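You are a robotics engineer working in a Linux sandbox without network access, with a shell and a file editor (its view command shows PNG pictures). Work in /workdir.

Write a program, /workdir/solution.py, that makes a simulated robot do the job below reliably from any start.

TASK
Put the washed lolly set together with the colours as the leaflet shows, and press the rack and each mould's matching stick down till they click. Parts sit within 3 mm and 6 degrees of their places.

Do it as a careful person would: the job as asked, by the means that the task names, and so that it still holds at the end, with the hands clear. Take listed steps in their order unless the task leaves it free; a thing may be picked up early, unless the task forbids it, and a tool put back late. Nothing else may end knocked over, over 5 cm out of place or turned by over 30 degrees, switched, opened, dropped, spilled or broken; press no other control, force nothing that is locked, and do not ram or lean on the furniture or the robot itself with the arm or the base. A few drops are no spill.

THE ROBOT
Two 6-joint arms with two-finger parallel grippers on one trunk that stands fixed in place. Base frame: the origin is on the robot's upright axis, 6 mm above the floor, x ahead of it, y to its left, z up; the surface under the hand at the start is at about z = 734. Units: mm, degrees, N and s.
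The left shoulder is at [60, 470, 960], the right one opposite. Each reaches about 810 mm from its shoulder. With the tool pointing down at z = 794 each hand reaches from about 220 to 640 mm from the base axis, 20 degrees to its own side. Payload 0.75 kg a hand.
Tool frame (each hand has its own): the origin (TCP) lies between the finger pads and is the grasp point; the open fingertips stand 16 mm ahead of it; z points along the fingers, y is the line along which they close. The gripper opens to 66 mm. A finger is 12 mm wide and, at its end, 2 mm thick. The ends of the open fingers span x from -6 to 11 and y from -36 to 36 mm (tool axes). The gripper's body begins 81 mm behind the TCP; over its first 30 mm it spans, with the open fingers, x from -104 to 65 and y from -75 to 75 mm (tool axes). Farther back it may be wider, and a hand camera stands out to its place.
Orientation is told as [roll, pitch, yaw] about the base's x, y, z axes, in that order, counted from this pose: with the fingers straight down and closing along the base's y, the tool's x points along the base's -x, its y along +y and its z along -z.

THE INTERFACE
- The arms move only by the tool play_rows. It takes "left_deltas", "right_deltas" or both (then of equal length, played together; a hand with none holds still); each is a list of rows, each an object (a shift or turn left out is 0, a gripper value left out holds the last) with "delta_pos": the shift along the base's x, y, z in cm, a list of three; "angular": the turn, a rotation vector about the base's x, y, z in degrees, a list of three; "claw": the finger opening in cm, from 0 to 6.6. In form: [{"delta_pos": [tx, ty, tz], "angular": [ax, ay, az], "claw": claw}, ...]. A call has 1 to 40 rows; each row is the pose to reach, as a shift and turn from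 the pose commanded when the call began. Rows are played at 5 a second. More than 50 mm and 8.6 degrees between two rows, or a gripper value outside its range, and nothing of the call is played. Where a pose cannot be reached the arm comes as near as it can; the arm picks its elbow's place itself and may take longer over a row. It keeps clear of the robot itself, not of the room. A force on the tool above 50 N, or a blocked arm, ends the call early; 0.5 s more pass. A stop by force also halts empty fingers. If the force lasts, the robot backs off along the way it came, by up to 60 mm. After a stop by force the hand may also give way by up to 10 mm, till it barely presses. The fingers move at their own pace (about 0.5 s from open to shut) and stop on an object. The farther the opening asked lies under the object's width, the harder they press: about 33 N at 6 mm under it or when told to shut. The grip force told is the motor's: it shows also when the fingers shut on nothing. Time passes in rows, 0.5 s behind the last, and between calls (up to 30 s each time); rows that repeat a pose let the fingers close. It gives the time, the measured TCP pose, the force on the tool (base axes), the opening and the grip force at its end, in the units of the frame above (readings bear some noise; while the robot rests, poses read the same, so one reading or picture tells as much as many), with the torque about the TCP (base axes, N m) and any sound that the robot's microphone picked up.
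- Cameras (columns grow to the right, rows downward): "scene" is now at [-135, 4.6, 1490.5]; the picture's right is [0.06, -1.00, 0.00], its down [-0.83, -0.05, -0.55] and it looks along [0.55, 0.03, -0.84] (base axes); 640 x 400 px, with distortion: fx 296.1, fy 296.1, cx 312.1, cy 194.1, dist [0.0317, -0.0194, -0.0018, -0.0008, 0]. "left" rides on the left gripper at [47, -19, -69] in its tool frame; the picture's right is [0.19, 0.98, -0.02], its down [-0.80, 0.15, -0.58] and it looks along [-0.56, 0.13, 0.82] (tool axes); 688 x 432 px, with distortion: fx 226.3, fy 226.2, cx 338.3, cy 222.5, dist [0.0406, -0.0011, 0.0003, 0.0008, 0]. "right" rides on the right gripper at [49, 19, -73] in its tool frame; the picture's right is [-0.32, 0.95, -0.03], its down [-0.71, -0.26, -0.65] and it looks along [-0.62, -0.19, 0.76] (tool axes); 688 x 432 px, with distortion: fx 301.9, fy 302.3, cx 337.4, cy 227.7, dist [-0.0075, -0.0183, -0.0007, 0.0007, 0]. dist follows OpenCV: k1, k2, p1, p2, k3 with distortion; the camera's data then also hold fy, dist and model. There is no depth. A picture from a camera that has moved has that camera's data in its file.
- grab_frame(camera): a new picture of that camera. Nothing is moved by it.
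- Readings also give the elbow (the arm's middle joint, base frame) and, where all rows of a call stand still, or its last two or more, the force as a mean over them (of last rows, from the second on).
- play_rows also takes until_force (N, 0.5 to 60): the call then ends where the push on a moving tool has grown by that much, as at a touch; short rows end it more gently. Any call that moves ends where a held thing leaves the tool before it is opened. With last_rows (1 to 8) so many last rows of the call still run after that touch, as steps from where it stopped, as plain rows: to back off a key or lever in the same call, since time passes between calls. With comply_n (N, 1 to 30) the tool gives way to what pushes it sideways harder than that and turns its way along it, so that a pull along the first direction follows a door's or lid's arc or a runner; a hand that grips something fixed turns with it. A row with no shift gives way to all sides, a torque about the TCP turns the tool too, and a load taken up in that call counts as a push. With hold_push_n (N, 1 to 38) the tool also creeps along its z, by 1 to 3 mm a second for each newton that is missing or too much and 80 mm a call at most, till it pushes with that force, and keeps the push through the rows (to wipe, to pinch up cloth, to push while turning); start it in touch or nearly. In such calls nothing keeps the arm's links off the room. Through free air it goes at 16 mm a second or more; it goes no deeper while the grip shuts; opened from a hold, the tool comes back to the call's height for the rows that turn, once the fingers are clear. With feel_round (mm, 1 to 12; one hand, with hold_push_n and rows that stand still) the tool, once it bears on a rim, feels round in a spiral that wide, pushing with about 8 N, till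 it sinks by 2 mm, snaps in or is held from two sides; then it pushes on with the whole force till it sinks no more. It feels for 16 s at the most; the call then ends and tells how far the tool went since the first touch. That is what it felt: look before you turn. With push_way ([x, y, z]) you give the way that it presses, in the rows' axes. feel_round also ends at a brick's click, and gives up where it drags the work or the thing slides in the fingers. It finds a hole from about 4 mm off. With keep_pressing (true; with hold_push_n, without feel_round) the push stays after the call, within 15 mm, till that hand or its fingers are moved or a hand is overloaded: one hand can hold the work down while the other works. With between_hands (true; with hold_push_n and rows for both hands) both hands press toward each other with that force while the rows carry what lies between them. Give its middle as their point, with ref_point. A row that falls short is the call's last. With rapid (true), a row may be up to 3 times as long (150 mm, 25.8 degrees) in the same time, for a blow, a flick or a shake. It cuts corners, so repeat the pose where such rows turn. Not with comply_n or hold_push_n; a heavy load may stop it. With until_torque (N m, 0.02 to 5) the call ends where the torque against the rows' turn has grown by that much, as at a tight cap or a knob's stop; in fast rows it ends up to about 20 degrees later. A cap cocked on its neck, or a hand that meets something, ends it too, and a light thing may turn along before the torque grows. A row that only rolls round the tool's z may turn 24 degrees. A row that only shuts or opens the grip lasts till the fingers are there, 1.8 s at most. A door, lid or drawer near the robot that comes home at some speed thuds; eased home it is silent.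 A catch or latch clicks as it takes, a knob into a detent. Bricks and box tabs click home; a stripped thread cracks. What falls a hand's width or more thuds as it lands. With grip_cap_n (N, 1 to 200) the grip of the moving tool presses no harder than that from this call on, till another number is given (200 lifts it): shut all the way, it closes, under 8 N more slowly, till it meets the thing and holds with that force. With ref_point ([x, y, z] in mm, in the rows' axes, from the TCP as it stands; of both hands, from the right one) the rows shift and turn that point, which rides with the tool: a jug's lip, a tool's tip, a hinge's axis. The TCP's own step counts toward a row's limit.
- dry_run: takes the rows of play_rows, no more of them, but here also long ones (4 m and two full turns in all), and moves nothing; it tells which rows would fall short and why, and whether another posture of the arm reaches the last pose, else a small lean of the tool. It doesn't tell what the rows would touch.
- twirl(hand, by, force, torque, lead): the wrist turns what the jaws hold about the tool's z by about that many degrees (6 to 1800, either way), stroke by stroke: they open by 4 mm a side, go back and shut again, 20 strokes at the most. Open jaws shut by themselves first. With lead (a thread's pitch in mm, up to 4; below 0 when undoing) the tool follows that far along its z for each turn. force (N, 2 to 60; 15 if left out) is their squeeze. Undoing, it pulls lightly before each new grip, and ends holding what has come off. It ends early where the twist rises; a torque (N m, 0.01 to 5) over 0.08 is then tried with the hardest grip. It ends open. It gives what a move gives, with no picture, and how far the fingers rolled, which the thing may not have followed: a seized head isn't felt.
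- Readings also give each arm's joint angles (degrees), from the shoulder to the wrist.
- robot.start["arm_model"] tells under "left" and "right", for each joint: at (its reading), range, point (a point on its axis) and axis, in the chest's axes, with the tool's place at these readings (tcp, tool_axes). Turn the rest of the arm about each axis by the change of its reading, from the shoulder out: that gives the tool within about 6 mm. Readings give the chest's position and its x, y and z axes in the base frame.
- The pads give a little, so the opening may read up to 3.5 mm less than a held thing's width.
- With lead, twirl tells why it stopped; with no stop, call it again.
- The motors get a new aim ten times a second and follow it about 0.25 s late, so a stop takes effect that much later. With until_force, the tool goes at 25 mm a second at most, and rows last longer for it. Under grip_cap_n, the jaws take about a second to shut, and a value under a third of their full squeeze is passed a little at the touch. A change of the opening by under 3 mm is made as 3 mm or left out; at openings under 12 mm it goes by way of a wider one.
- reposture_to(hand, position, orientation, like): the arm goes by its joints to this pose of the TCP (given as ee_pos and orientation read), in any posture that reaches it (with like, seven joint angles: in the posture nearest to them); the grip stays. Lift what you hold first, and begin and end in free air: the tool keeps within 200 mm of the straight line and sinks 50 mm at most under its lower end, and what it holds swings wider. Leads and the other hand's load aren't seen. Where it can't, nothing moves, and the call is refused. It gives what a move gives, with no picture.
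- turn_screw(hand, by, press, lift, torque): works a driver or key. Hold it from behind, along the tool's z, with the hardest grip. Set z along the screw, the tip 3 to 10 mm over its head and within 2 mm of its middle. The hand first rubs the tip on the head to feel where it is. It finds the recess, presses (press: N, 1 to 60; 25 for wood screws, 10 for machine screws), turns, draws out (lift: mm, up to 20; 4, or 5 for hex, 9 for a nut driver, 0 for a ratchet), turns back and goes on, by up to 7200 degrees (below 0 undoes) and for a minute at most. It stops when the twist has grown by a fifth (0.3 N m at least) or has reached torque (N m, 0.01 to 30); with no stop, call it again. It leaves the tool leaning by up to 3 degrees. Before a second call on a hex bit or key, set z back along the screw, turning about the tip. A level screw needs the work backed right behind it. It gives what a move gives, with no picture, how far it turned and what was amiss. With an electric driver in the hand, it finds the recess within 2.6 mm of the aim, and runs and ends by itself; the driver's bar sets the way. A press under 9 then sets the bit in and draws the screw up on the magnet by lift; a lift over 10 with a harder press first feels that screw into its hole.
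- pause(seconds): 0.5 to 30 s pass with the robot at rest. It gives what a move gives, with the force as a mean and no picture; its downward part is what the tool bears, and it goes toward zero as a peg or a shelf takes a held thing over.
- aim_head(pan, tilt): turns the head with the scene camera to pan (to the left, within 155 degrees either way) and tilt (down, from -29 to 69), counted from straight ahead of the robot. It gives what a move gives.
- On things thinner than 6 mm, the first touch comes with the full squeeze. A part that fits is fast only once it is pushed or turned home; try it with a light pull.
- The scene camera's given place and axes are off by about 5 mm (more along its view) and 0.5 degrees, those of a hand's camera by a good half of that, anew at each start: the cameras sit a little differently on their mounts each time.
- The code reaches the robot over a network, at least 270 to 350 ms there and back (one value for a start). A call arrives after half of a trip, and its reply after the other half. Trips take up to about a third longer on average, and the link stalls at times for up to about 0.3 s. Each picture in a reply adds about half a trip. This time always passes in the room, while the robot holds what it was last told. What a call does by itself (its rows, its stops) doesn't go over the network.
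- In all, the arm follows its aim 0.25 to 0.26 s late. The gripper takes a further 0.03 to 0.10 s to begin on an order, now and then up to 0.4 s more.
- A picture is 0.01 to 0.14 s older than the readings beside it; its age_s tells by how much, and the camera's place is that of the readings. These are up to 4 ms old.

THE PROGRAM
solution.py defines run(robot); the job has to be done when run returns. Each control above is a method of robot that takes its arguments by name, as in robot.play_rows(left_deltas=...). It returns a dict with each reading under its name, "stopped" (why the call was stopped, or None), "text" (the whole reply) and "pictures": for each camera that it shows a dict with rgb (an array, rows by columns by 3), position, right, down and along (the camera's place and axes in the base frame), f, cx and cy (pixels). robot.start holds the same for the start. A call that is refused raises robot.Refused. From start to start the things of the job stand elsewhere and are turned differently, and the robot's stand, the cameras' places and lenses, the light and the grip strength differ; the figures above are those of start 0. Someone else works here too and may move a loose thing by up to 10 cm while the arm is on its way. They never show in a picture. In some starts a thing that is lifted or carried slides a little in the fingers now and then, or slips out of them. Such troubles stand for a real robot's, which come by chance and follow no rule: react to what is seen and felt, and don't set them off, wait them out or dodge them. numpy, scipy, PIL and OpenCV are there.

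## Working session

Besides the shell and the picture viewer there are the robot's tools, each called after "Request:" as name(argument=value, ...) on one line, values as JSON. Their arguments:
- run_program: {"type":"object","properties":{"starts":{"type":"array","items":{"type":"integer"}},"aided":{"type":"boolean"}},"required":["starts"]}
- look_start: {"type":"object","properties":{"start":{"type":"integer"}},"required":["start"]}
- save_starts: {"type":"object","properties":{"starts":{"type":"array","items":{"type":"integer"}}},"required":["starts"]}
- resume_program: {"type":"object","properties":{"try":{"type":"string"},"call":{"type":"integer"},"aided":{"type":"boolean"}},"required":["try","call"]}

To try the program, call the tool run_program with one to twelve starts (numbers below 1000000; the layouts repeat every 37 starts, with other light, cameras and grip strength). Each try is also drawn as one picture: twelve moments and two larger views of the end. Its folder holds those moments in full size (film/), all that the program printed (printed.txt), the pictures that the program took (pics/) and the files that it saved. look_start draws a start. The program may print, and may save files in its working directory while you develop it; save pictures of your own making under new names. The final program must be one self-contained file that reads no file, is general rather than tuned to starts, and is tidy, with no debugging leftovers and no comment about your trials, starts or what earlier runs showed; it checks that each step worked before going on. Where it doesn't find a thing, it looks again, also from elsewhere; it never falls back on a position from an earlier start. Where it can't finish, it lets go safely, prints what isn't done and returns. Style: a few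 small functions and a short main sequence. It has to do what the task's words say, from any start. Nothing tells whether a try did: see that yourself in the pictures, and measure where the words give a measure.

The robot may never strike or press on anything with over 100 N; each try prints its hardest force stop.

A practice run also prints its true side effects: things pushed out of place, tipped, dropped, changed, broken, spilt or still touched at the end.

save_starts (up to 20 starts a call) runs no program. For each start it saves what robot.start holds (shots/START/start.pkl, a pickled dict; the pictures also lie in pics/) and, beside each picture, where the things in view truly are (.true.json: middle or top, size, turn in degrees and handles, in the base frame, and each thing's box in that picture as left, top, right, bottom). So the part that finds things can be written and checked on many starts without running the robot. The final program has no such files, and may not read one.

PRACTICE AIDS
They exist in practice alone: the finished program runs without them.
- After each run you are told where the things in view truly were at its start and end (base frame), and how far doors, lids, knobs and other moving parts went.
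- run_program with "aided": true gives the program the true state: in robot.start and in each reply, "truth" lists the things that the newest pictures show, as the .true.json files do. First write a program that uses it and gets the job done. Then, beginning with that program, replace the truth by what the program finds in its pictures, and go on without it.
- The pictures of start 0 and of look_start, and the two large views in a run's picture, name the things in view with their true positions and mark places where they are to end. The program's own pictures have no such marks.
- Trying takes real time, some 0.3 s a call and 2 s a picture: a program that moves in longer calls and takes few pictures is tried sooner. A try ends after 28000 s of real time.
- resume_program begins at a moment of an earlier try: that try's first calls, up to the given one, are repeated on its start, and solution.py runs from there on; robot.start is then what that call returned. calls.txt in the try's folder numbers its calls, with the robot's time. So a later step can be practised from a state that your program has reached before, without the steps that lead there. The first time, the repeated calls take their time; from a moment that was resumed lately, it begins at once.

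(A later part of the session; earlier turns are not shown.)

```bash
cd /workdir && cat src/c_vision.py src/d_kin.py
```

```text
# ---------------------------------------------------------------- pictures and fitting shapes to them

# hue, its spread, and the saturations at which a pixel begins to count and counts fully
COLOURS = {"red": (-2, 14, .3, .8), "orange": (24, 10, .4, .9), "yellow": (51, 14, .35, .85),
           "green": (127, 22, .25, .65), "blue": (220, 15, .3, .8), "purple": (269, 24, .2, .6)}


def sample(image, pixels, outside=0):
    rows = np.clip(pixels, -99, 9999).astype(np.float32).reshape(len(pixels), -1, 2)
    values = cv2.remap(image, rows, None, cv2.INTER_LINEAR, borderValue=outside)
    return values.reshape(pixels.shape[:-1] + image.shape[2:])


class View:
    """An undistorted picture with its camera's pose; `blind` marks pixels that show nothing of the room."""

    def __init__(self, picture):
        self.lens = np.array([[picture["f"], 0, picture["cx"] - .5], [0, picture["fy"], picture["cy"] - .5], [0, 0, 1]])
        self.size = picture["rgb"].shape[1::-1]
        maps = cv2.initUndistortRectifyMap(self.lens, np.array(picture["dist"]), None, self.lens, self.size, cv2.CV_32FC1)
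        self.rgb = cv2.remap(picture["rgb"], *maps, cv2.INTER_CUBIC)
        self.smooth = cv2.GaussianBlur(self.rgb.astype(np.float32), (0, 0), .6)
        border = np.pad(np.zeros(np.subtract(self.rgb.shape[:2], 6), np.uint8), 3, constant_values=1)
        self.blind = border | cv2.remap(border, *maps, cv2.INTER_NEAREST, borderValue=1)
        self.pose = frame(picture["position"], picture["along"], picture["right"])
        self.tints = {}

    def pixels(self, points):
        seen = moved(inv(self.pose), points) @ self.lens.T
        return np.where(seen[..., 2:] > 1, seen[..., :2] / np.maximum(seen[..., 2:], 1), -99)

    def shows(self, points):
        return sample(self.blind, self.pixels(points), 1) == 0

    def tint(self, colour):
        """How much each pixel looks like a part of this colour, from 0 to 255."""
        if colour not in self.tints:
            hue, spread, pale, vivid = COLOURS[colour]
            h, s, v = cv2.split(cv2.cvtColor(self.smooth, cv2.COLOR_RGB2HSV))
            off = np.square(((h - hue + 180) % 360 - 180) / spread)
            tint = np.exp(-off * off) * np.clip((s - pale) / (vivid - pale), 0, 1) * np.clip((s * v - 5) / 10, 0, 1)
            self.tints[colour] = np.uint8(tint * 255)
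        return self.tints[colour]


def find_edges(view, shape, pose, reach, colour=None):
    """Matches the shape's edges with the picture's; gives points, pixels, normals and weights (0: not found)."""
    points, tangents, outward, free = shape.outline(moved(inv(pose), view.pose[:3, 3]))
    at = view.pixels(moved(pose, points))
    shown = sample(view.blind, at, 1) == 0
    if shown.sum() < 5:
        return points[:0], at[:0], at[:0], np.zeros(0)
    points, at, free = points[shown], at[shown], free[shown]
    along = unit(view.pixels(moved(pose, points + .1 * tangents[shown])) - at)
    across = along[:, ::-1] * (1, -1)
    across *= np.sign((across * (view.pixels(moved(pose, points + .1 * outward[shown])) - at)).sum(1))[:, None]
    steps = np.arange(-round(5 * reach) - 3, round(5 * reach) + 4) / 2
    lines = at[:, None] + across[:, None] * steps[:, None]
    profile = sum(sample(view.smooth, lines + side * along[:, None]) for side in (-1, 0, 1)) / 3
    slope = norm(np.gradient(profile, .5, axis=1), axis=2)
    peak = np.pad((slope[:, 1:-1] >= slope[:, 2:]) & (slope[:, 1:-1] > slope[:, :-2]), ((0, 0), (1, 1)))
    merit = peak * slope ** 2 / (slope ** 2 + 60)
    if colour:
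        inner, outer = (sample(view.tint(colour), lines + side * across[:, None]) / 255 for side in (-1.5, 1.5))
        merit = np.where(free[:, None], peak * np.clip(2.5 * (inner - outer), 0, 1), merit * .5 * (reach < 2))
    rows, best = np.arange(len(at)), (merit * np.exp(-(steps / reach) ** 2 / 2)).argmax(1).clip(1, len(steps) - 2)
    before, here, after = (slope[rows, best + k] for k in (-1, 0, 1))
    offset = steps[best] + np.clip((before - after) / np.minimum(before - 2 * here + after, -1e-3), -1, 1) / 4
    return points, at + across * offset[:, None], across, merit[rows, best]


def misfit(view, pose, edges):
    points, found, across, _ = edges
    return ((view.pixels(moved(pose, points)) - found) * across).sum(1)


FREE = np.array([8., 8, 8, 8, 8, 8])
FLAT = np.array([8, 8, 1e-4, 1e-4, 1e-4, 8])


def fit(views, shape, pose, colour=None, reaches=(5, 3, 2, 1.4, 1, 1), freedom=FREE):
    """Draws the pose onto the pictures' edges; also gives the share of the visible edges that then match."""
    for reach in reaches:
        matches = [(view, find_edges(view, shape, pose, reach, colour)) for view in views]
        weight = np.concatenate([edges[3] for _, edges in matches])
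        if weight.sum() < 10:
            return pose, 0.0
        errors = np.array([np.concatenate([misfit(view, pose @ nudge, edges) for view, edges in matches])
                           for nudge in NUDGES])
        slopes, step = (errors[1:] - errors[0]) * 100, np.zeros(6)
        for _ in range(5):
            left = errors[0] + step @ slopes
            pull = slopes * weight / (1 + (left / (.5 * reach)) ** 2)
            step = -np.linalg.solve(pull @ slopes.T + np.diag((3 * reach / freedom) ** 2), pull @ errors[0])
        pose = pose @ twist(step)
    return pose, float(np.mean((np.abs(left) < 1.2) & (weight > .12)))


NUDGES = [twist(step) for step in np.vstack([np.zeros(6), np.eye(6) / 100])]


def best_views(views, points, count):
    """The views that show most of these points, and from nearest."""
    worth = [view.shows(points).mean() ** 2 / norm(view.pose[:3, 3] - points.mean(0)) for view in views]
    return [views[i] for i in np.argsort(worth)[::-1][:count] if worth[i] > 0]


def colour_volume(views, colour, cells):
    """For each cell of space: how well all the views that show it agree on this colour."""
    total, count = np.zeros((2,) + cells.shape[:-1], np.float32)
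    for view in views:
        pixels = view.pixels(cells)
        shown = sample(view.blind, pixels, 1) == 0
        total += shown * np.log(sample(view.tint(colour), pixels) / np.float32(255) + .08)
        count += shown
    return np.exp(total / np.maximum(count, 1)) * (count >= min(2, len(views)))


def peaks(values, spacing, count):
    """Indexes of the highest local maxima."""
    where = np.argwhere((values == ndimage.maximum_filter(values, spacing)) & (values > 0))
    return [tuple(index) for index in where[np.argsort(-values[tuple(where.T)])[:count]]]


def attitudes():
    """Turns spread over all the ways that a part with a half-turn symmetry can lie."""
    return np.array([turn(Z, heading) @ turn(X, tilt) @ turn(Z, roll)
                     for tilt in np.linspace(0, 180, 14)
                     for heading in np.linspace(0, 360, max(1, round(26 * np.sin(np.radians(tilt)))), endpoint=False)
                     for roll in np.arange(0, 180, 30)])


ATTITUDES = attitudes()


def pose_guesses(views, shape, colour, centre, count, cell=3.0, half=30):
    """Poses near the centre that fill the shape with its colour and leave the space around it free."""
    axis = np.arange(-half, half + 1)
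    volume = colour_volume(views, colour, centre + cell * lattice(axis, axis, axis))
    volume = np.uint8(200 * ndimage.gaussian_filter(volume, .7)).ravel()
    strides = len(axis) ** np.array([2, 1, 0])
    shifts = lattice(*[np.arange(-6, 7, 2)] * 3).reshape(-1, 3)
    shifts = shifts[norm(shifts, axis=1) < 6.5]

    def filling(points):
        cells = np.rint((points - shape.middle) @ ATTITUDES[:, :3, :3].transpose(0, 2, 1) / cell).astype(int) @ strides
        return np.array([volume[cells + start].mean(1) for start in (shifts + half) @ strides])

    score = filling(shape.core) - .7 * filling(shape.halo)
    guesses = []
    for i in np.argsort(-score.max(0)):
        pose = shift(*centre + cell * shifts[score[:, i].argmax()]) @ ATTITUDES[i] @ shift(*-shape.middle)
        if all(pose[:3, 2] @ other[:3, 2] < .9 or abs(pose[:3, 0] @ other[:3, 0]) < .7 for other in guesses):
            guesses.append(pose)
        if len(guesses) == count:
            return guesses


def find_near(views, shape, colour, centre):
    """Pose and match of a coloured part that lies in any way about this place."""
    views = best_views(views, centre + 30 * np.vstack([np.eye(3), -np.eye(3)]), 6)
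    if not views:
        return shift(*centre), 0.0
    fits = []
    for guess in pose_guesses(views, shape, colour, centre, 4):
        fits.append(fit(views, shape, guess, colour, (5, 4, 3, 2, 1.4, 1)))
        if fits[-1][1] > .8:
            break
    return max(fits, key=lambda found: found[1])


def colour_spots(views, colour, low, high, count, cell=6.0):
    """Places in a box where something of this colour and of about a part's size lies."""
    cells = lattice(*[np.arange(a, b, cell) for a, b in zip(low, high)])
    volume = colour_volume(views, colour, cells)
    blobs = ndimage.gaussian_filter(volume, 11 / cell) - ndimage.gaussian_filter(volume, 28 / cell)
    return [cells[index] for index in peaks(blobs - .02, 7, count)]


# ---------------------------------------------------------------- arm kinematics

UPPER_ARM, FOREARM, HAND_LENGTH = (59.55, 0, 300), 300, 199.8
JOINT_LOW = np.array([-60, -70, 22, -165, 12, -170])
JOINT_HIGH = np.array([100, 68.5, 150, 165, 121, 170])


def shoulder(side):
    """Side is 1 for the left arm and -1 for the right one."""
    return np.array([60., 470 * side, 960])


def links(side, joints):
    """Poses of the elbow, the wrist and the tool for one set of joint angles or a stack of them."""
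    q = np.moveaxis(np.asarray(joints, float), -1, 0)
    elbow = shift(*shoulder(side)) @ turn(Z, -side * q[0]) @ turn(Y, q[1]) @ shift(*UPPER_ARM) @ turn(Y, q[2])
    wrist = elbow @ shift(z=FOREARM) @ turn(Z, -side * q[3]) @ turn(Y, q[4])
    return elbow, wrist, wrist @ turn(Z, -side * q[5]) @ shift(z=HAND_LENGTH)


def tool_pose(side, joints):
    return links(side, joints)[2]


def joint_angles(side, pose):
    """Joint angles for one tool pose or a stack of them; NaN where the arm is too short."""
    wrist = pose[..., :3, 3] - HAND_LENGTH * pose[..., :3, 2] - shoulder(side)
    upper, span, crook = norm(UPPER_ARM), norm(wrist, axis=-1), np.arctan2(UPPER_ARM[0], UPPER_ARM[2])
    x, y, z = np.moveaxis(wrist, -1, 0)
    at_shoulder = np.arccos(np.clip((upper ** 2 + span ** 2 - FOREARM ** 2) / (2 * upper * span), -1, 1))
    at_elbow = np.arccos(np.clip((upper ** 2 + FOREARM ** 2 - span ** 2) / (2 * upper * FOREARM), -1, 1))
    pan, lift, bend = np.degrees([np.arctan2(y, x), np.arctan2(np.hypot(x, y), z) - at_shoulder - crook,
                                  np.pi - at_elbow + crook])
    rest = np.swapaxes(turn(Z, pan) @ turn(Y, lift + bend), -1, -2) @ pose
    roll, nod, spin = np.degrees([np.arctan2(rest[..., 1, 2], rest[..., 0, 2]), np.arccos(rest[..., 2, 2].clip(-1, 1)),
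                                  np.arctan2(rest[..., 2, 1], -rest[..., 2, 0])])
    joints = np.stack([-side * pan, lift, bend, -side * roll, nod, -side * spin], -1)
    return np.where((span < upper + FOREARM)[..., None], joints, np.nan)




# cuts across a finger, in the tool's frame: z, x from, x to, and its inner and outer side counted from the pad
FINGER = np.array([(16, -2, 8, 0, 2.5), (-22, -9.5, 16, 2, 17), (-42, -14, 24, 3, 21), (-52, -17, 31, 3, 25),
                   (-68, -16, 20, 3, 27)])
HAND_BALLS = np.array([(4, y, -88, 25) for y in (-58, -29, 0, 29, 58)]
                      + [(52, y, -83, 18) for y in (-18, 18)] + [(-92, y, -116, 29) for y in (-10, 10)]
                      + [(-55, 0, -120, 26), (0, 0, -125, 42), (0, 0, -165, 38)], float)


def finger_corners(width, side):
    return np.array([[(x, side * (width / 2 + y), cut[0]) for x in cut[1:3] for y in cut[3:]] for cut in FINGER])


def hand_balls(width):
    """Balls (x, y, z, radius) that fill the hand at this opening."""
    balls = []
    for z in (14.5, 10, 4, -3, -12, -23, -37, -52):
        x0, x1, inner, outer = (np.interp(-z, -FINGER[:, 0], column) for column in FINGER.T[1:])
        radius = (outer - inner) / 2
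        balls += [(x, side * (width / 2 + inner + radius), z, radius)
                  for x in np.linspace(x0 + radius, x1 - radius, 3 if z > 0 else 2) for side in (-1, 1)]
    return np.vstack([balls, HAND_BALLS])
```

```bash
cd /workdir && cat src/e_arm.py dev.py x0.py b.sh tools.py
```

```text
class Arm:
    """One arm. Its readings are off by constant errors, and its joints trail their aim by the friction's play."""

    def __init__(self, robot, name):
        self.robot, self.name, self.side = robot, name, 1 if name == "left" else -1
        self.errors = np.zeros((3, 6))  # of the joints, of the camera's mount, of the arm's foot
        self.trail, self.falling = np.zeros(6), np.zeros(6, bool)
        self.note(robot.start)
        self.aim, self.claw = self.read, self.width

    def note(self, reply):
        self.read = shift(*reply[self.name + "_ee_pos"])
        self.read[:3, :3] = Rotation.from_euler("xyz", reply[self.name + "_orientation"], True).as_matrix() * (-1, 1, -1)
        self.width, self.force = reply[self.name + "_gripper_width"], np.array(reply[self.name + "_contact_force"])
        self.reply = reply

    def foot(self):
        return shift(*shoulder(self.side)) @ twist(self.errors[2]) @ shift(*-shoulder(self.side))

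    def joints_for(self, pose):
        return joint_angles(self.side, inv(self.foot()) @ pose) - self.errors[0]

    def pose_for(self, joints):
        return self.foot() @ tool_pose(self.side, joints + self.errors[0])

    @property
    def joints(self):
        return joint_angles(self.side, self.read)

    @property
    def pose(self):
        return self.pose_for(self.joints)

    def play(self, aims, **options):
        aims = [pose for start, end in zip([self.aim, *aims], aims) for pose in between(start, end, 46, 8)]
        for first in range(0, len(aims), 40):
            part = aims[first:first + 40]
            rows = [{"delta_pos": list((aim - self.aim)[:3, 3] / 10), "angular": list(untwist(aim @ inv(self.aim))[3:]),
                     "claw": self.claw / 10} for aim in part]
            self.note(self.robot.play_rows(**{self.name + "_deltas": rows}, **options))
            self.aim = part[-1]
            if self.reply["stopped"]:
                self.aim = self.read
                break

    def slack(self, joints):
        """How far each joint's aim has to turn back before the joint follows."""
        reach = norm((links(self.side, joints)[1][:3, 3] - shoulder(self.side))[:2])
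        return np.array([.22, .0046 * reach, .85, .2, .4, .15])

    def follow(self, path, touching=False, **options):
        """Moves through these joint angles, aiming beyond them by what each joint trails."""
        aims, last = [], self.joints
        for joints in path:
            going = np.abs(joints - last) > .03
            self.falling, last = np.where(going, joints < last, self.falling), np.where(going, joints, last)
            aims.append(joints - self.trail - self.falling * self.slack(joints))
        self.play(tool_pose(self.side, aims + aims[-1:]), **options)
        if not touching and not self.reply["stopped"]:
            self.trail += self.joints - path[-1]

    def swing(self, joints):
        start = self.joints
        poses = tool_pose(self.side, np.linspace(start, joints, 21))
        rows = int(20 * np.max([np.divide(apart(a, b), (24, 4.2)) for a, b in zip(poses, poses[1:])])) + 2
        self.follow(start + np.outer(eased(rows), joints - start))

    def slide(self, goal, pace=12, **options):
        start = self.pose
        step = untwist(inv(start) @ goal)
        rows = int(max(norm(step[:3]), 4 * norm(step[3:])) / pace) + 1
        self.follow(self.joints_for(np.array([start @ twist(step * share) for share in eased(rows)])), **options)

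    def settle(self, goal, point=np.eye(4), within=(.7, .7, 1.5, 1, 1, 1)):
        """Nudges the joints until a point that rides with the tool is at its goal; shuns turning stiff joints back."""
        def error(joints):
            pose = self.pose_for(joints) @ point
            return np.r_[(pose - goal)[:3, 3], untwist(pose @ inv(goal))[3:]] / within

        for _ in range(10):
            joints = self.joints
            miss = error(joints)
            if norm(miss) < 1:
                return True
            slopes = np.array([error(joints + nudge) - miss for nudge in np.eye(6) / 100]) * 100
            cost = np.full(6, .5)
            for _ in range(3):
                step = -np.linalg.solve(slopes @ slopes.T + np.diag(cost), slopes @ miss)
                cost[((step < 0) != self.falling) & (np.abs(step) < .2 * self.slack(joints))] = 1e4
            self.follow([joints + .85 * step])
        return False

    def grip(self, claw):
        self.claw = claw
        self.play([self.aim] * 2)


def eased(rows):
    return (1 - np.cos(np.arange(1, rows + 1) / rows * np.pi)) / 2


def between(start, end, distance, angle):
    """Poses on the straight way to the end, no farther apart than this."""
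    count = int(np.divide(apart(start, end), (distance, angle)).max()) + 1
    return [start @ twist(untwist(inv(start) @ end) * (i + 1) / count) for i in range(count)]

# ---- development harness
import pickle as _pk, sys as _sys, time as _time, traceback as _tb
class Recorder:
    def __init__(s,robot):
        s._r=robot; s.start=robot.start; s.Refused=robot.Refused; s.f=open('rec.pkl','wb'); s.n=0; s.t=0; s.truth={}; s.seen={}; s._put('start',{},robot.start)
    def _put(s,name,kw,r):
        if isinstance(r,dict):
            s.t=r.get('t',s.t)
            for t in r.get('truth',[]): s.truth[t['name']]=t
            r=dict(r); r['pictures']={c:{k:v for k,v in p.items() if k!='rgb'} for c,p in r['pictures'].items()}
        _pk.dump((name,kw,r,s.n),s.f); s.f.flush()
    def __getattr__(s,name):
        def call(**kw):
            s.n+=1
            try: r=getattr(s._r,name)(**kw)
            except s.Refused as e:
                s._put(name,kw,str(e)); print('REFUSED',name,e); raise
            s._put(name,kw,r)
            if name not in('grab_frame','dry_run'):
                extra=[l for l in r['text'].split('\n') if not l.startswith(('left_','right_','chest','head','t:')) and 'joints allow' not in l]
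                if extra or r['stopped']: print(f'   [{s.n} t{s.t}]',r['stopped'],extra)
            return r
        return call
_run=run
def run(robot):
    global REC
    np.set_printoptions(precision=2,suppress=True,linewidth=200)
    out=_sys.stdout; _sys.stdout=open('log.txt','w',buffering=1); t=_time.time(); c=_time.process_time()
    REC=Recorder(robot)
    try: _run(REC)
    except Exception: _tb.print_exc(file=_sys.stdout); print('CRASH',_tb.format_exc()[-300:],file=out)
    finally: _sys.stdout.close(); _sys.stdout=out
    print('real %.0f cpu %.0f'%(_time.time()-t,_time.process_time()-c), open('log.txt').read()[-150:].split('\n')[-2:])

import pickle
def setup(robot,i=None):
    s=CAL[tuple(robot.start['left_ee_pos'])] if i is None else list(CAL.values())[i]; x=np.array(s['x'])
    L,R=Arm(robot,'left'),Arm(robot,'right'); L.errors=x[5:23].reshape(3,6); R.errors=x[23:41].reshape(3,6)
    for A in (L,R):
        c=robot.start['pictures'].get(A.name) or robot.grab_frame(camera=A.name)['pictures'][A.name]; A.eye=inv(A.read)@frame(c['position'],c['along'],c['right'])
        A.note(robot.reposture_to(hand=A.name,position=[350,330*A.side,1000],orientation=[0,0,0])); A.aim=frame([350,330*A.side,1000],-Z,-X)
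    return L,R,1+x[4]/100,{k:np.array(v) for k,v in s['P'].items()}
def snap(A):
    v=View(A.robot.grab_frame(camera=A.name)['pictures'][A.name]); v.pose=A.pose_for(joint_angles(A.side,v.pose@inv(A.eye)))@A.eye@twist(A.errors[1])
    mx=cv2.GaussianBlur(v.rgb,(0,0),1.2).astype(int); d=((mx.max(2)<62)&(mx.max(2)-mx.min(2)<10)).astype('u1')
    v.blind|=cv2.dilate(cv2.morphologyEx(d,cv2.MORPH_OPEN,np.ones((15,15))),np.ones((9,9)))
    return v
def go(A,T):
    q=A.joints_for(T); assert ((q>JOINT_LOW)&(q<JOINT_HIGH)).all(),q
    A.swing(q)
def look(A,pt,d,dist=220):
    T=frame([0,0,0],d,-Z)@turn(Y,20); T[:3,3]=pt-unit(np.array(d,float))*dist-T[:3,:3]@A.eye[:3,3]; go(A,T); return snap(A)
def say(A,t=''): print(t,A.name,'t',A.reply['t'],'pos',A.pose[:3,3],'aim-read',(A.aim-A.read)[:3,3],'F',A.force,'w',A.width,A.reply[A.name+'_grip_force'])
def track(robot,P,n):
    name=n.replace(' ',' lolly ') if ' ' in n else 'lolly '+n
    old=REC.seen.get(name) or [t for t in robot.start['truth'] if t['name']==name][0]; robot.grab_frame(camera='scene'); t=REC.seen[name]=REC.truth[name]
    d=norm(np.subtract(t['centre'],old['centre']))
    if d>4: P[n]=shift(*t['centre'])@turn(Z,t['yaw']-old['yaw'])@shift(*-np.array(old['centre']))@P[n]; print('MOVED',n,d)
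    return d>4
cat src/*.py cal.py x0.py $1 dev.py > solution.py
import json,pickle,numpy as np,cv2
def truth(s):
    T={}
    for c in ('scene','left','right'):
        for t in json.load(open(f'/workdir/shots/{s}/pics/000_{c}.true.json'))['things']:
            T[t['name']]=t
    return T
def start(s): return pickle.load(open(f'/workdir/shots/{s}/start.pkl','rb'))
def save(n,im): cv2.imwrite('/workdir/v/'+n+'.png',np.ascontiguousarray(im[...,::-1]) if im.ndim==3 else im)
def up(im,k): return cv2.resize(im,None,fx=k,fy=k,interpolation=cv2.INTER_CUBIC)
def grid(ims,c):
    ims=list(ims)
    while len(ims)%c: ims.append(np.zeros_like(ims[0]))
    return np.vstack([np.hstack(ims[i:i+c]) for i in range(0,len(ims),c)])
```

```bash
cd /workdir && for f in e4.py dbg.py e11.py e12.py e15.py e16.py mkcal.py; do echo "#### $f"; cat $f; done
```

```text
#### e4.py
import pickle,sys
from tools import *
for f in ('a_geometry','b_shapes','c_vision','d_kin'): exec(open(f'/workdir/src/{f}.py').read())
np.set_printoptions(precision=2,suppress=True,linewidth=220)
def load(run):
    V=[]
    for l in pickle.load(open(f'/workdir/runs/{run}/log.pkl','rb')):
        if l['kind']=='snap':
            v=View(l['r']['pictures'][l['side']]); v.side={'left':1,'right':-1,'scene':0}[l['side']]; v.tag=l.get('tag'); v.read=v.pose
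            if v.side: v.q,v.T,v.w=l['q'],l['T'],l['w']
            V.append(v)
    return V
def campose(v,x):
    a=x[5:23] if v.side>0 else x[23:41]
    v.tool=shift(*shoulder(v.side))@twist(a[12:])@shift(*-shoulder(v.side))@tool_pose(v.side,v.q+a[:6])@inv(tool_pose(v.side,v.q))@v.T
    return v.tool@inv(v.T)@v.read@twist(a[6:12])
def loadcal(run):
    V=load(run); x=pickle.load(open(f'/workdir/runs/{run}/cal.pkl','rb'))
    for v in V:
        if v.side: v.pose=campose(v,x)
    return V,x
if __name__=='__main__':
  for run in ('006_start0','006_start13','006_start35','006_start10','005_start1','005_start3','005_start20'):
    s=int(run.split('start')[1]); V=load(run); t=truth(s)['lolly rack']; W=shift(*t['centre'][:2],740)@turn(Z,t['yaw']); k=sum(sum(truth(s)[n]['size']) for n in ('lolly rack','lolly stand','red lolly mould','red lolly stick'))/1112.1
    sh=Shape(RACK,1,4); obs=[]
    for v in V:
        if v.tag in('rack',):
            c=v.pose[:3,3]; W0=W.copy(); W0[:3,3]=c+(W[:3,3]-c)/k
            P,sc=max((fit([v],sh,W0@shift(x,y),None,(8,8,5,3,2,1,1)) for x,y in ((0,0),(12,0),(-12,0),(0,10),(0,-10))),key=lambda a:a[1])
            if sc>.6: obs.append((v,inv(v.pose)@P))
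            
    def res(x,full=False):
        o=[]
        for v,M in obs:
            M=M.copy(); M[:3,3]*=1+x[4]/100
            o.append(untwist(inv(W@shift(*x[:3])@turn(Z,x[3]))@campose(v,x)@M)*[1,1,1,4,4,4])
        if full: return np.array(o)/[1,1,1,4,4,4]
        return np.r_[np.ravel(o)/.2,x[5:]/np.tile([1,1,1,3,2,3,2,2,4,.2,.2,.2,2.5,2.5,.5,.3,.3,.01],2)]
    x=least_squares(res,np.zeros(41)).x
    print(run,'scale',round(k,4),round(1+x[4]/100,4),'rack',x[:4]+[0,0,740-t['foot_top_z'][0],0],'rms',res(x,1).std(0),x[11:14],x[29:32])
    pickle.dump(x,open(f'runs/{run}/cal.pkl','wb'))
#### dbg.py
from e4 import *
def darkblind(v):
    mx=cv2.GaussianBlur(v.rgb,(0,0),1.2).astype(int); d=((mx.max(2)<62)&(mx.max(2)-mx.min(2)<10)).astype('u1')
    v.blind|=cv2.dilate(cv2.morphologyEx(d,cv2.MORPH_OPEN,np.ones((15,15))),np.ones((9,9)))
def draw(v,sh,P,size=300):
    pts,_,_,out=sh.outline(moved(inv(P),v.pose[:3,3])); u=v.pixels(moved(P,pts)); ok=(u>0).all(1)&(u<v.size).all(1)
    if ok.sum()<2: return np.zeros((size,size,3),'u1')
    c=(u[ok].max(0)+u[ok].min(0))/2; k=size/(np.ptp(u[ok],axis=0).max()+16)
    A=np.array([[k,0,size/2-k*c[0]],[0,k,size/2-k*c[1]]]); im=cv2.warpAffine(v.rgb,A,(size,size),flags=cv2.INTER_CUBIC)
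    for p,o,b in zip(u*k+A[:,2],out,v.shows(moved(P,pts))): cv2.circle(im,tuple(np.round(p*8).clip(-1e5,1e5).astype(int)),6,(128,128,128) if not b else (0,255,255) if o else (255,0,255),-1,cv2.LINE_AA,3)
    return im
def label(im,t): cv2.putText(im,t,(2,14),0,.45,(255,255,255),1,cv2.LINE_AA); return im
#### e11.py
from e4 import *
def recs(run):
    f=open(f'/workdir/runs/{run}/rec.pkl','rb')
    while 1:
        try: yield pickle.load(f)
        except EOFError: break
def rd(r,n):
    T=shift(*r[n+'_ee_pos']); T[:3,:3]=Rotation.from_euler('xyz',r[n+'_orientation'],True).as_matrix()*(-1,1,-1); return T
if __name__=='__main__':
  D=[]
  for run in ('008_start0','009_start0','011_start0','012_start0'):
    for n,kw,r,i in recs(run):
        if n=='reposture_to' and kw['hand']=='left': aim=frame(kw['position'],-Z,-X)
        if n=='play_rows' and 'left_deltas' in kw and isinstance(r,dict):
            row=kw['left_deltas'][-1]; p=aim[:3,3]+10*np.array(row['delta_pos']); aim=turn(np.array(row['angular']))@aim; aim[:3,3]=p
            T=rd(r,'left'); q=joint_angles(1,T); J=np.array([np.r_[(P-T)[:3,3]/1000,np.radians(untwist(P@inv(T))[3:])]/np.radians(.01) for P in tool_pose(1,q+np.eye(6)*.01)])
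            D.append(np.r_[joint_angles(1,aim)-q,J@np.r_[r['left_contact_force'],r['left_ft_torque']],q])
  D=np.array(D); d=np.diff(D,axis=0); d=d[abs(d[:,12:]).max(1)<4]
  for j in range(6): print(j,np.polyfit(d[:,j],d[:,6+j],1),np.corrcoef(d[:,j],d[:,6+j])[0,1].round(2),d[:,j].std().round(2))
  print(D[-7:,:12])
#### e12.py
from e11 import *
from dbg import *
import glob,os
def views(run,x=None):
    out={}; files={int(os.path.basename(f)[:3]):f for f in glob.glob(f'runs/{run}/pics/*.png')}; files.pop(0,None); fl=[files[k] for k in sorted(files)]; last=None
    for n,kw,r,i in recs(run):
        if not isinstance(r,dict): continue
        if n!='grab_frame': last=r; continue
        c=kw['camera']; f=fl.pop(0); assert c in f
        v=View(dict(r['pictures'][c],rgb=cv2.imread(f)[...,::-1].copy())); v.side={'left':1,'right':-1,'scene':0}[c]; v.read=v.pose
        if v.side:
            v.T=rd(last,c); v.q=joint_angles(v.side,v.T); v.w=last[c+'_gripper_width']; v.last=last
            if x is not None: v.pose=campose(v,x)
        out[int(os.path.basename(f)[:3])]=v
    return out
FINGER=np.array([(16,6.5,2.5),(-22,19,15),(-33,29,24),(-45,32,28),(-72,27,28)])
def rings(w,s): return np.array([[(a*x,s*(w/2+u),z) for a in(-1,1) for u in(0,t)] for z,x,t in FINGER])
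def show(v,T,w):
    im=np.uint8(255*(v.rgb/255)**.6)
    for s in(-1,1):
        R=rings(w,s)
        for a,b in zip(R,R[1:]): cv2.polylines(im,[cv2.convexHull(v.pixels(moved(T,np.r_[a,b])).round().astype(np.int32))],True,(255,0,0))
    return im
if __name__=='__main__':
    x=pickle.load(open('runs/006_start0/cal.pkl','rb')); V=views('014_start0',x); W=loadcal('006_start13')[0]
    ims=[show(v,v.read@inv(inv(v.T)@v.read) if 0 else v.tool,v.w) for v in (V[150],V[163],V[164],W[8])]
    save('p',grid(ims,2))
def fmask(v):
    for s in(-1,1):
        R=finger_corners(v.w,s)
        for a,b in zip(R,R[1:]):
            h=cv2.convexHull(v.pixels(moved(v.tool,np.r_[a,b])).round().astype(np.int32)); cv2.fillConvexPoly(v.blind,h,1); cv2.polylines(v.blind,[h],True,1,5)
    return v
#### e15.py
from e12 import *
import time
def plane_image(view,image,origin,du,dv,size):
    """What the picture shows on a plane, with pixel (u, v) at origin + u du + v dv."""
    to=inv(view.pose); H=view.lens@np.c_[to[:3,:3]@du,to[:3,:3]@dv,moved(to,origin)]
    return cv2.warpPerspective(image,H,size,flags=cv2.INTER_LINEAR|cv2.WARP_INVERSE_MAP)
def relief(views,table,cell=3.,low=(220,-600),size=(200,400)):
    F=[]
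    for v in views:
        im=np.log(v.smooth+12); band=cv2.GaussianBlur(im,(0,0),1.3)-cv2.GaussianBlur(im,(0,0),3)
        band-=.6*band.mean(2,keepdims=True)
        band/=np.sqrt(cv2.GaussianBlur((band**2).sum(2),(0,0),3)+.012**2)[...,None]
        ok=np.float32(cv2.dilate(v.blind,np.ones((11,11)))==0)[...,None]
        F.append(np.dstack([band,np.ones(band.shape[:2],'f4')])*ok)
    hs=np.arange(-9,270,3.); S=[];Ns=[]
    for h in hs:
        tot=np.zeros((size[1],size[0],4),'f4'); sq=np.zeros_like(tot)
        for v,f in zip(views,F):
            if v.pose[2,3]>table+h+40:
                w=plane_image(v,f,np.r_[low,table+h],X*cell,Y*cell,size); tot+=w; cv2.accumulateSquare(w,sq)
        n=tot[...,3]; S.append((tot**2-sq)[...,:3].sum(2)/(n*(n-1)+6)); Ns.append(n)
    return hs,ndimage.gaussian_filter(np.array(S),(.6,1.2,1.2)),np.array(Ns)
if __name__=='__main__':
  ims=[]
  for s in (0,13,35,10):
    V,x=loadcal(f'006_start{s}'); V=[fmask(v) for v in V if v.tag in('rack','survey')]; z=740+x[2]; t=time.time()
    hs,S,N=relief(V,z); print(time.time()-t,S.max(),np.percentile(N[3][20:170,60:360],[0,5,50]))
    pk=(S==ndimage.maximum_filter(S,(7,1,1)))&(S>.33)&(S>.8*ndimage.maximum_filter(S,(15,5,5))); H=np.where(pk,hs[:,None,None],-20).max(0)
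    c=cv2.applyColorMap(np.uint8(np.clip((H+10)*2,0,255)),cv2.COLORMAP_TURBO)[...,::-1].copy(); c[H<-15]=255
    o=np.array([np.where(plane_image(v,1-v.blind,np.r_[220,-600,z],X*3,Y*3,(200,400))[...,None],plane_image(v,v.smooth,np.r_[220,-600,z],X*3,Y*3,(200,400)),np.nan) for v in V]); o=np.uint8(np.nan_to_num(np.nanmedian(o,0)))
    ims+=[cv2.resize(a.transpose(1,0,2)[::-1,::-1],(720,360),interpolation=cv2.INTER_NEAREST) for a in (o,c)]
  save('p',grid(ims,2))
#### e16.py
from e15 import *
def blur(im,s): return cv2.GaussianBlur(im,(0,0),s)
def texture(v):
    r,g,b=cv2.split(np.log(v.smooth+12)); im=np.dstack([(r+g+b)/5,(r-b)*.7,(g-(r+b)/2)*.8])
    sm=blur(im,.8); edge=np.sqrt(sum((d**2).sum(2) for d in np.gradient(sm,axis=(0,1)))); edge=edge/(blur(edge,3)+.006)
    band=blur(im,1.3)-blur(im,3); band/=np.sqrt(blur((band**2).sum(2),3)+.012**2)[...,None]
    ok=np.float32(cv2.dilate(v.blind,np.ones((11,11)))==0)[...,None]
    return np.dstack([band[...,0],band[...,1]-band[...,2]*.6,1.5*(blur(edge,.8)-blur(edge,3)),np.ones_like(edge)])*ok
def relief(views,table,cell=3.,low=(220,-600),size=(200,400)):
    F=[texture(v) for v in views]; hs=np.arange(-9,240,3.); S=[]; N=[]
    for h in hs:
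        tot=np.zeros((size[1],size[0],4),'f4'); sq=np.zeros_like(tot)
        for v,f in zip(views,F):
            if v.pose[2,3]>table+h+40:
                w=plane_image(v,f,np.r_[low,table+h],X*cell,Y*cell,size); tot+=w; cv2.accumulateSquare(w,sq)
        n=tot[...,3]; S.append((tot**2-sq)@np.float32([1,1,1,0])/(n*(n-1)+20)); N.append(n)
    S=ndimage.gaussian_filter(np.array(S),(.6,1.2,1.2)); N=np.array(N)
    pk=(S==ndimage.maximum_filter(S,(7,1,1)))&(S>.25)&(S>.75*ndimage.maximum_filter(S,(15,5,5)))
    P=np.argwhere(pk)[:,::-1]*cell+np.r_[low,table-9]; w=S[pk]*N[pk]**.5; lost=np.zeros(len(P)); seen=np.zeros(len(P))
    for v in views:
        sh=v.shows(P); u,t=v.pixels(P[sh]).round().astype(int).T; best=np.zeros(v.blind.shape,'f4'); np.maximum.at(best,(t,u),w[sh]); best=cv2.dilate(best,np.ones((5,5)))
        lost[sh]+=w[sh]<.7*best[t,u]; seen+=sh
    return P[(lost<.4*seen)&(seen>=4)]
if __name__=='__main__':
  ims=[]
  for s in (0,13,35,10):
    V,x=loadcal(f'006_start{s}'); V=[fmask(v) for v in V if v.tag in('rack','survey')]; z=740+x[2]; t=time.time()
    P=relief(V,z); print(time.time()-t,len(P)); H=np.full((400,200),-20.); i=((P-[220,-600,0])/3).round().astype(int); np.maximum.at(H,(i[:,1],i[:,0]),P[:,2]-z)
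    c=cv2.applyColorMap(np.uint8(np.clip((H+10)*2,0,255)),cv2.COLORMAP_TURBO)[...,::-1].copy(); c[H<-15]=255
    ims+=[cv2.resize(a.transpose(1,0,2)[::-1,::-1],(720,360),interpolation=cv2.INTER_NEAREST) for a in (c,)]
  save('p',grid(ims,2))
#### mkcal.py
from dbg import *
CAL={}
for s in (0,13,35,10):
    V,x=loadcal(f'006_start{s}'); V=[v for v in V if v.tag in('rack','survey')]; k=1+x[4]/100; T=truth(s); P={}
    for v in V: darkblind(v)
    t=T['lolly rack']; P['rack']=shift(*t['centre'][:2],740)@turn(Z,t['yaw'])@shift(*x[:3])@turn(Z,x[3]); off=moved(turn(Z,t['yaw']),x[:3])
    for n,sh,c in [('lolly stand',Shape(STAND,k,4),None)]+[(c+' lolly mould',Shape(MOULD,k),c) for c in COLOURS]:
        t=T[n]; Q=shift(*off)@shift(*t['centre'][:2],740)@turn(Z,t['yaw']); Q,sc=fit(best_views(V,moved(Q,sh.core),10),sh,Q,c,freedom=FLAT); P[n.replace('lolly ','')]=Q; print(s,n,round(sc,2),Q[:3,3].round(),t['yaw'],end='; ')
    for s2,c,kd,Q in pickle.load(open('parts.pkl','rb')):
        if s2==s and kd=='stick':
            sh=Shape(STICK,k); P[c+' stick'],sc=fit(best_views(V,moved(Q,sh.core),8),sh,Q,c)
            if s==0: print('\n',c,round(sc,2),Q[:3,3].round(),Q[:3,2],Q[:3,0],end='')
    print('rack',P['rack'][:3,3],T['lolly rack']['yaw'])
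    CAL[tuple(start(s)['left_ee_pos'])]=dict(x=x.round(4).tolist(),P={n:Q.round(6).tolist() for n,Q in P.items()})
open('cal.py','w').write('\nCAL='+repr(CAL)+'\n')
```

```bash
cd /workdir && for f in x2.py x3.py x4.py x6.py; do echo "#### $f"; cat $f; done; ls runs
```

```text
#### x2.py
def run(robot):
    L,R,k,P=setup(robot); D=[]
    q0=joint_angles(1,frame([380,100,900],[0,-.3,-1],[-.3,1,0])); qa=joint_angles(1,L.aim)
    L.play(tool_pose(1,qa+np.outer(eased(24),q0-4-qa)));L.play(tool_pose(1,q0-4+np.outer(eased(6),np.ones(6)*4)))
    def rec(): D.append(np.r_[L.reply['t'],joint_angles(1,L.aim)-q0,L.joints-q0,(L.aim-T0)[:3,3],(L.read-T0)[:3,3],L.force])
    T0=L.aim; rec()
    for i in range(1,41): L.play([tool_pose(1,q0+i*.04)]); rec()
    for i in range(20): L.play([shift(x=.01)@L.aim]); rec()
    for i in range(20): L.play([shift(x=.5)@L.aim]); rec()
    for i in range(20): L.play([shift(x=3*(-1)**i)@L.aim]); rec()
    for i in range(20): L.play([shift(x=3)@L.aim]); rec()
    np.save('D.npy',D)
#### x3.py
def run(robot):
    L,R,k,P=setup(robot,0); stand=P['stand']@turn(Z,180)@twist([-.9,-1.5,0,0,0,.42]); sh=Shape(RACK,k,4); rack=stand@shift(z=59.6)
    def where(): Q,sc=fit([snap(R)],sh,rack); print('rack',untwist(inv(stand)@Q),sc); return Q
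    look(R,stand[:3,3]+[0,0,60],[.7,1,-.9],280); where()
    G=frame([0,0,5],[-.2,-.25,-1],Y)@shift(z=-16)
    L.claw=0; go(L,shift(z=50)@rack@G); L.slide(shift(z=8)@rack@G)
    for z in (2,-3,-8,-13,-18,-23):
        L.slide(shift(z=z)@rack@G,4,touching=z<0); say(L,z)
        if L.force[2]>36 or L.reply['stopped']: break
    print(L.reply['text']); where()
    L.slide(shift(z=50)@rack@G); rack=where()
    a=np.radians(15); G=frame([103*k,0,9],[0,-np.sin(a),-np.cos(a)],Y)@shift(z=-16)
    L.claw=30; L.slide(shift(z=40)@rack@G); L.slide(rack@G); L.settle(rack@G); L.grip(0)
    goal=shift(380,100,rack[2,3])@turn(Z,90)
    L.slide(goal@G,touching=True); say(L,'dragged'); L.grip(30); L.slide(shift(z=50)@L.pose)
#### x4.py
def tilt(a,b,x): return frame([0,0,0],[np.sin(np.radians(a)),np.sin(np.radians(b)),-np.cos(np.radians(a or b))],x)
def ok(A,T):
    q=A.joints_for(T); return np.nan_to_num(np.minimum(q-JOINT_LOW,JOINT_HIGH-q).min(),nan=-99)
def run(robot):
    L,R,k,P=setup(robot,0); sh=Shape(RACK,k,4); SM=Shape(MOULD,k); SS=Shape(STICK,k); rack=shift(384,102,792.3)@turn(Z,90)
    rack,sc=fit([look(R,rack[:3,3],[.4,1,-.9],280)],sh,rack); print(rack[:3,3],sc)
    def seen(A,S,Q,c,t):
        F,sc=fit([snap(A)],S,Q,c); print(t,untwist(inv(Q)@F),round(sc,2)); return F
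    hole=rack@shift(-60*k,-30*k,(5-56.7)*k); M=P['yellow mould']; G=shift(z=58*k)@tilt(-10,0,X)@shift(z=-16)
    s=max((np.eye(4),turn(Z,180)),key=lambda s:ok(L,M@s@G)); L.claw=55
    go(L,shift(z=60)@M@s@G); L.slide(shift(z=25)@M@s@G)
    if track(robot,P,'yellow mould'): M=P['yellow mould']; L.slide(shift(z=25)@M@s@G)
    seen(L,SM,M,'yellow','pre'); L.slide(M@s@G); L.settle(M@s@G,within=(1.5,1.5,1.5,2,2,2)); L.grip(0); say(L,'shut'); H=inv(L.pose)@M@s
    L.slide(shift(z=110)@M@s@G); go(L,shift(z=75)@hole@inv(H)); seen(L,SM,L.pose@H,'yellow','own'); seen(R,SM,L.pose@H,'yellow','other')
    L.slide(shift(z=15)@hole@inv(H)); L.settle(shift(z=15)@hole,H,(1,1,3,2,2,2)); L.slide(shift(z=-4)@hole@inv(H),5,touching=True); say(L,'down'); print(untwist(inv(hole)@L.pose@H))
    L.slide(shift(z=-18)@hole@inv(H),5,touching=True); say(L,'down'); print(untwist(inv(hole)@L.pose@H));  L.slide(hole@inv(H),5,touching=True)
    L.grip(45); L.slide(shift(z=80)@L.pose); seat=seen(R,SM,hole,'yellow','in'); seat=hole@shift(z=69.7*k); go(L,frame([350,300,1000],-Z,-X))
    S=P['yellow stick']; up=np.sign(S[2,1]); S=S@turn(Z,90-90*up); P['yellow stick']=S
    G=max((frame([0,0,-28],[0,-1,.2],s*Z)@shift(z=-8) for s in (1,-1)),key=lambda G:ok(R,S@G)); R.claw=36
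    go(R,shift(z=80)@S@G); R.slide(shift(z=35)@S@G)
    if track(robot,P,'yellow stick'): S=P['yellow stick']; R.slide(shift(z=35)@S@G)
    seen(R,SS,S,'yellow','pre'); R.slide(S@G); R.settle(S@G,within=(1.5,1.5,1.5,2,2,2)); R.grip(0); say(R,'shut'); H=inv(R.pose)@S; R.slide(shift(z=150)@R.pose); seen(R,SS,R.pose@H,'yellow','own')
    G2=shift(z=8*k)@tilt(-10,0,X)@shift(z=-16)
    W=max((frame([400,0,930],d,x)@s for d in ([0,1,1],[0,1,.5],[-.4,1,1]) for x in (X,-X) for s in turn(Z,np.arange(0,180,30))),key=lambda W:min(ok(R,W@inv(H)),ok(L,W@G2),ok(L,W@shift(z=60)@G2))); print(R.joints_for(W@inv(H)),L.joints_for(W@G2))
    go(R,W@inv(H)); R.play([R.aim]); W=R.pose@H; L.claw=45; go(L,W@shift(z=60)@G2); L.slide(W@shift(z=45)@G2); F=seen(L,SS,W,'yellow','offered')
    W,sc=fit([snap(L),snap(R)],SS,W,'yellow'); print('both',untwist(inv(R.pose@H)@W),sc)
    L.slide(W@G2); L.settle(W@G2,within=(1.2,1.2,1.2,2,2,2)); L.grip(0); say(L,'shut'); say(R); H=inv(L.pose)@W; R.grip(40); R.slide(R.pose@shift(z=-60)); H=inv(L.pose)@seen(R,SS,L.pose@H,'yellow','taken')
    go(R,frame([350,-200,1000],-Z,-X)); go(L,shift(z=70)@seat@inv(H)); look(R,seat[:3,3],[.4,1,-.6],200); seen(L,SS,L.pose@H,'yellow','own'); seen(R,SS,L.pose@H,'yellow','other')
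    L.slide(shift(z=10)@seat@inv(H)); L.settle(shift(z=10)@seat,H,(1,1,2,2,2,2))
    for z in (-2,-8,-14,-20):
        L.slide(shift(z=z)@seat@inv(H),5,touching=True); say(L,z); print(untwist(inv(seat)@L.pose@H))
        if 'snap' in L.reply['text']: break
    L.slide(seat@inv(H),touching=True); L.grip(30); L.slide(shift(z=60)@L.pose); seen(R,SS,seat,'yellow','end')
#### x6.py
def run(robot):
    L,R,k,P=setup(robot,0); p=np.array([415,42,800.])
    for A,d in ((R,[1,.6,-.35]),(R,[.1,1,-.45]),(R,[-.5,1,-.6]),(L,[.7,-1,-.45])):
        T=frame([0,0,0],d,Z)@turn(Y,20); T[:3,3]=p-unit(np.array(d,float))*185-T[:3,:3]@A.eye[:3,3]
        if A is L: go(R,frame([350,-300,1000],-Z,-X))
        try: go(A,T); A.play([A.aim]); snap(A)
        except AssertionError as e: print(e)
    for n in ('yellow lolly mould','yellow lolly stick','lolly rack'): print(REC.truth[n])
002_start1
004_start0
005_start1
005_start20
005_start3
006_start0
006_start10
006_start13
006_start35
007_start0
008_start0
009_start0
010_start0
011_start0
012_start0
013_start0
014_start0
015_start0
016_start0
017_start0
018_start0
```

View /workdir/start0/pics/000_scene.png

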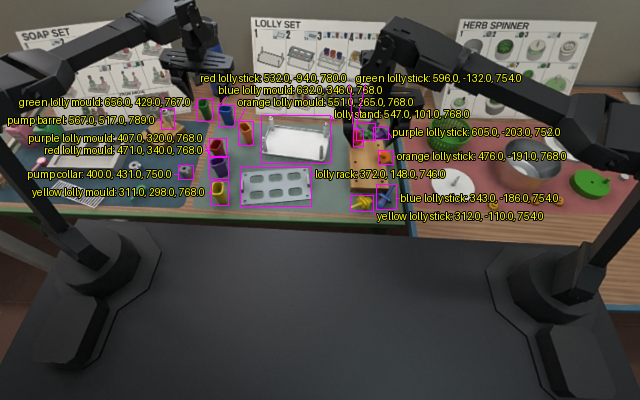

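```bash
cd /workdir && for f in x1.py x5.py plot.py; do echo "#### $f"; cat $f; done; ls runs/006_start0 runs/006_start0/pics | head -60; cat runs/006_start0/solution.py 2>/dev/null | tail -40
```

```text
#### x1.py
def run(robot):
    L,R,k,P=setup(robot); rack=P['rack']; stand=P['stand']@turn(Z,180); sh=Shape(RACK,k,4); a=np.radians(15)
    G=frame([103*k,0,9],[0,-np.sin(a),-np.cos(a)],Y)@shift(z=-16)
    L.claw=30; go(L,shift(z=60)@rack@G); say(L); L.slide(shift(z=20)@rack@G); L.settle(shift(z=20)@rack@G); say(L)
    if track(robot,P,'rack'):
        rack=fit([look(R,P['rack'][:3,3],[.3,1,-1.5],300)],sh,P['rack'],freedom=FLAT)[0]; L.slide(shift(z=40)@L.pose); L.slide(shift(z=50)@rack@G); L.slide(shift(z=20)@rack@G)
    L.slide(rack@G,6); L.settle(rack@G); say(L); L.grip(0); say(L,'shut'); H=inv(L.pose)@rack
    v=look(R,rack[:3,3]+[0,0,50],[.3,1,-.9],300); print('seen',untwist(inv(rack)@fit([v],sh,rack)[0]))
    def held(A):
        v=snap(A); Q,sc=max((fit([v],sh,L.pose@turn(X,b)@H,None,(8,8,5,3,2,1,1)) for b in (0,-3,3,-6,6)),key=lambda f:f[1]); print('held',untwist(inv(L.pose@H)@Q),sc); return inv(L.pose)@Q
    L.slide(shift(z=95)@rack@G); say(L,'lifted'); H=held(R)
    L.slide(stand@shift(z=90)@inv(H));  say(L)
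    look(R,stand[:3,3]+[0,0,60],[.7,1,-.9],280); H=held(R); held(L)
    L.slide(stand@shift(z=74*k)@inv(H),5); L.settle(stand@shift(z=74*k),H,(.6,.6,1.5,.7,.7,.3))
    for z in (68,61,55,50,45,40):
        L.slide(stand@shift(z=z*k)@inv(H),4,touching=True); say(L,z); print(untwist(inv(stand)@L.pose@H))
        if z in (61,40): held(R)
    L.slide(stand@shift(z=61*k)@inv(H),touching=True); L.grip(30); L.slide(shift(z=60)@L.pose); v=snap(R); Q,sc=fit([v],sh,stand@shift(z=65*k)); print('end',untwist(inv(stand)@Q),sc)
#### x5.py
def tilt(a,b,x): return frame([0,0,0],[np.sin(np.radians(a)),np.sin(np.radians(b)),-np.cos(np.radians(a or b))],x)
def run(robot):
    L,R,k,P=setup(robot,0); L.claw=0; sh=Shape(RACK,k,4); SM=Shape(MOULD,k); SS=Shape(STICK,k); rack=shift(386,101,792.3)@turn(Z,90)
    rack,sc=fit([look(R,rack[:3,3],[.4,1,-.9],280)],sh,rack); print(rack[:3,3],sc)
    seat=rack@shift(-60*k,-30*k,18*k); G2=shift(z=8*k)@tilt(-10,0,X)@shift(z=-16)
    go(L,shift(z=70)@seat@G2); L.slide(shift(z=11)@seat@G2); print(L.settle(shift(z=11)@seat,inv(G2),within=(1,1,2,2,2,2))); snap(L);snap(R); L.slide(shift(z=1)@seat@G2,4,touching=True)
    q0=joint_angles(1,L.aim); q=L.joints; J=(tool_pose(1,q+np.eye(6)*.01)-tool_pose(1,q))[:,2,3]/np.radians(.01)/1000
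    for F in range(0,36,4):
        L.play([tool_pose(1,q0-J*F/np.array([2.5,4.8,4.2,1,1.5,.5]))]*2); print(F,untwist(inv(seat)@L.pose@inv(G2)),L.force)
        if 'snap' in L.reply['text']: break
    L.play([tool_pose(1,q0)]); L.grip(30); L.slide(shift(z=60)@L.pose); print(fit([snap(R)],sh,rack)[0][:3,3]); snap(L)
    for n in ('yellow lolly mould','yellow lolly stick'): print(REC.truth[n])
#### plot.py
from tools import *
def plot(*ys,w=600,h=190,t=''):
    im=np.full((h,w,3),255,'u1'); lo=min(np.nanmin(y) for y in ys); hi=max(np.nanmax(y) for y in ys)+1e-9
    for y,c in zip(ys,[(0,0,255),(255,0,0),(0,150,0),(0,0,0)]):
        p=np.c_[np.linspace(5,w-5,len(y)),h-5-(np.array(y)-lo)/(hi-lo)*(h-10)].round().astype(int); cv2.polylines(im,[p],False,c,1,cv2.LINE_AA)
    cv2.putText(im,'%s %.2f..%.2f'%(t,lo,hi),(4,14),0,.45,(0,0,0),1,cv2.LINE_AA); im[-1]=im[:,-1]=0; return im
runs/006_start0:
cal.pkl
calls.txt
film
film.png
log.pkl
log.txt
pics
printed.txt
solution.py

runs/006_start0/pics:
000_left.json
000_left.png
000_right.json
000_right.png
000_scene.json
000_scene.png
005_scene.json
005_scene.png
007_scene.json
007_scene.png
009_scene.json
009_scene.png
011_left.json
011_left.png
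013_left.json
013_left.png
016_left.json
016_left.png
018_left.json
018_left.png
020_left.json
020_left.png
023_left.json
023_left.png
025_left.json
025_left.png
027_left.json
027_left.png
030_left.json
030_left.png
032_left.json
032_left.png
035_left.json
035_left.png
037_left.json
037_left.png
040_left.json
040_left.png
042_left.json
042_left.png
045_left.json
045_left.png
047_left.json
047_left.png
050_left.json
050_left.png
052_left.json
052_left.png
            Ts=[fk(q0+(q-q0)*t,s.sg) for t in np.linspace(0,1,n+1)]
            if all(np.linalg.norm((a-b)[:3,3])<48 and Rot.from_matrix(a[:3,:3]@b[:3,:3].T).magnitude()<.147 for a,b in zip(Ts,Ts[1:])): break
            n+=1
        return s.play(Ts[1:]+[Ts[-1]]*hold,claw)
    def view(s,pt,dist,R):
        return pose(np.array(pt)-R@(s.eye[:3,3]+dist*s.eye[:3,:3]@np.array([0,-.3,.95])),R)
    def snap(s,tag=''):
        r=s.robot.grab_frame(camera=s.side); log('snap',r,side=s.side,tag=tag,T=s.T,w=s.w,q=s.q); return r['pictures'][s.side]
def run(robot):
    import sys; sys.stdout=open('log.txt','w',buffering=1)
    log('start',robot.start)
    L,R=Arm(robot,'left'),Arm(robot,'right')
    tr={t['name']:t for t in robot.start['truth']}
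    rack=np.array(tr['lolly rack']['centre'])
    park=lambda A:A.go(pose([300,520*A.sg,1080],rpy(0,0,0)))
    park(L); park(R)
    for pan in (-22,22,0):
        robot.aim_head(pan=pan,tilt=48); log('snap',robot.grab_frame(camera='scene'),side='scene')
    rng=np.random.default_rng(1)
    for A in (L,R):
        for y,xs in ((400,(230,310,390,470,550,630)),(170,(630,550,470,390,310,230))):
            for x in xs:
                for pitch in range(0,60,5):
                    T=pose([x-np.sin(np.radians(pitch))*250,y*A.sg,740+250*np.cos(np.radians(pitch))],rpy(0,-pitch,0))
                    q=ik(T,A.sg)
                    if q is not None and q[2]>30: A.go(T); A.snap('survey'); break
        for yaw in np.linspace(-110,110,7):
            for k in range(200):
                T=A.view(rack,rng.uniform(230,300),rpy(rng.uniform(-30,30),rng.uniform(-25,35),yaw-A.sg*50))
                if ik(T,A.sg) is not None and T[2,3]>880 and T[0,3]>280 and ik(T,A.sg)[4]>30 and abs(ik(T,A.sg)[5]-A.q[5])<170:
                    A.go(T); A.snap('rack'); break
        park(A)
    if tr['lolly rack']['centre'][0]==372:
        L.go(pose([380,120,950],rpy(0,0,0)))
        R.go(pose([380,-170,1000],rpy(70,0,0)@rz(-90)))
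        for yaw in (-135,-90,-45,0,45,90):
            L.go(pose([380,120,950],rpy(0,0,yaw))); R.snap('hand'); LOG[-1]['other']=L.T
        for w in (66,50,35,20,0):
            L.go(L.aim,w,hold=3); R.go(R.aim,w,hold=3); L.snap('fing'); R.snap('fing')
    dump()
```

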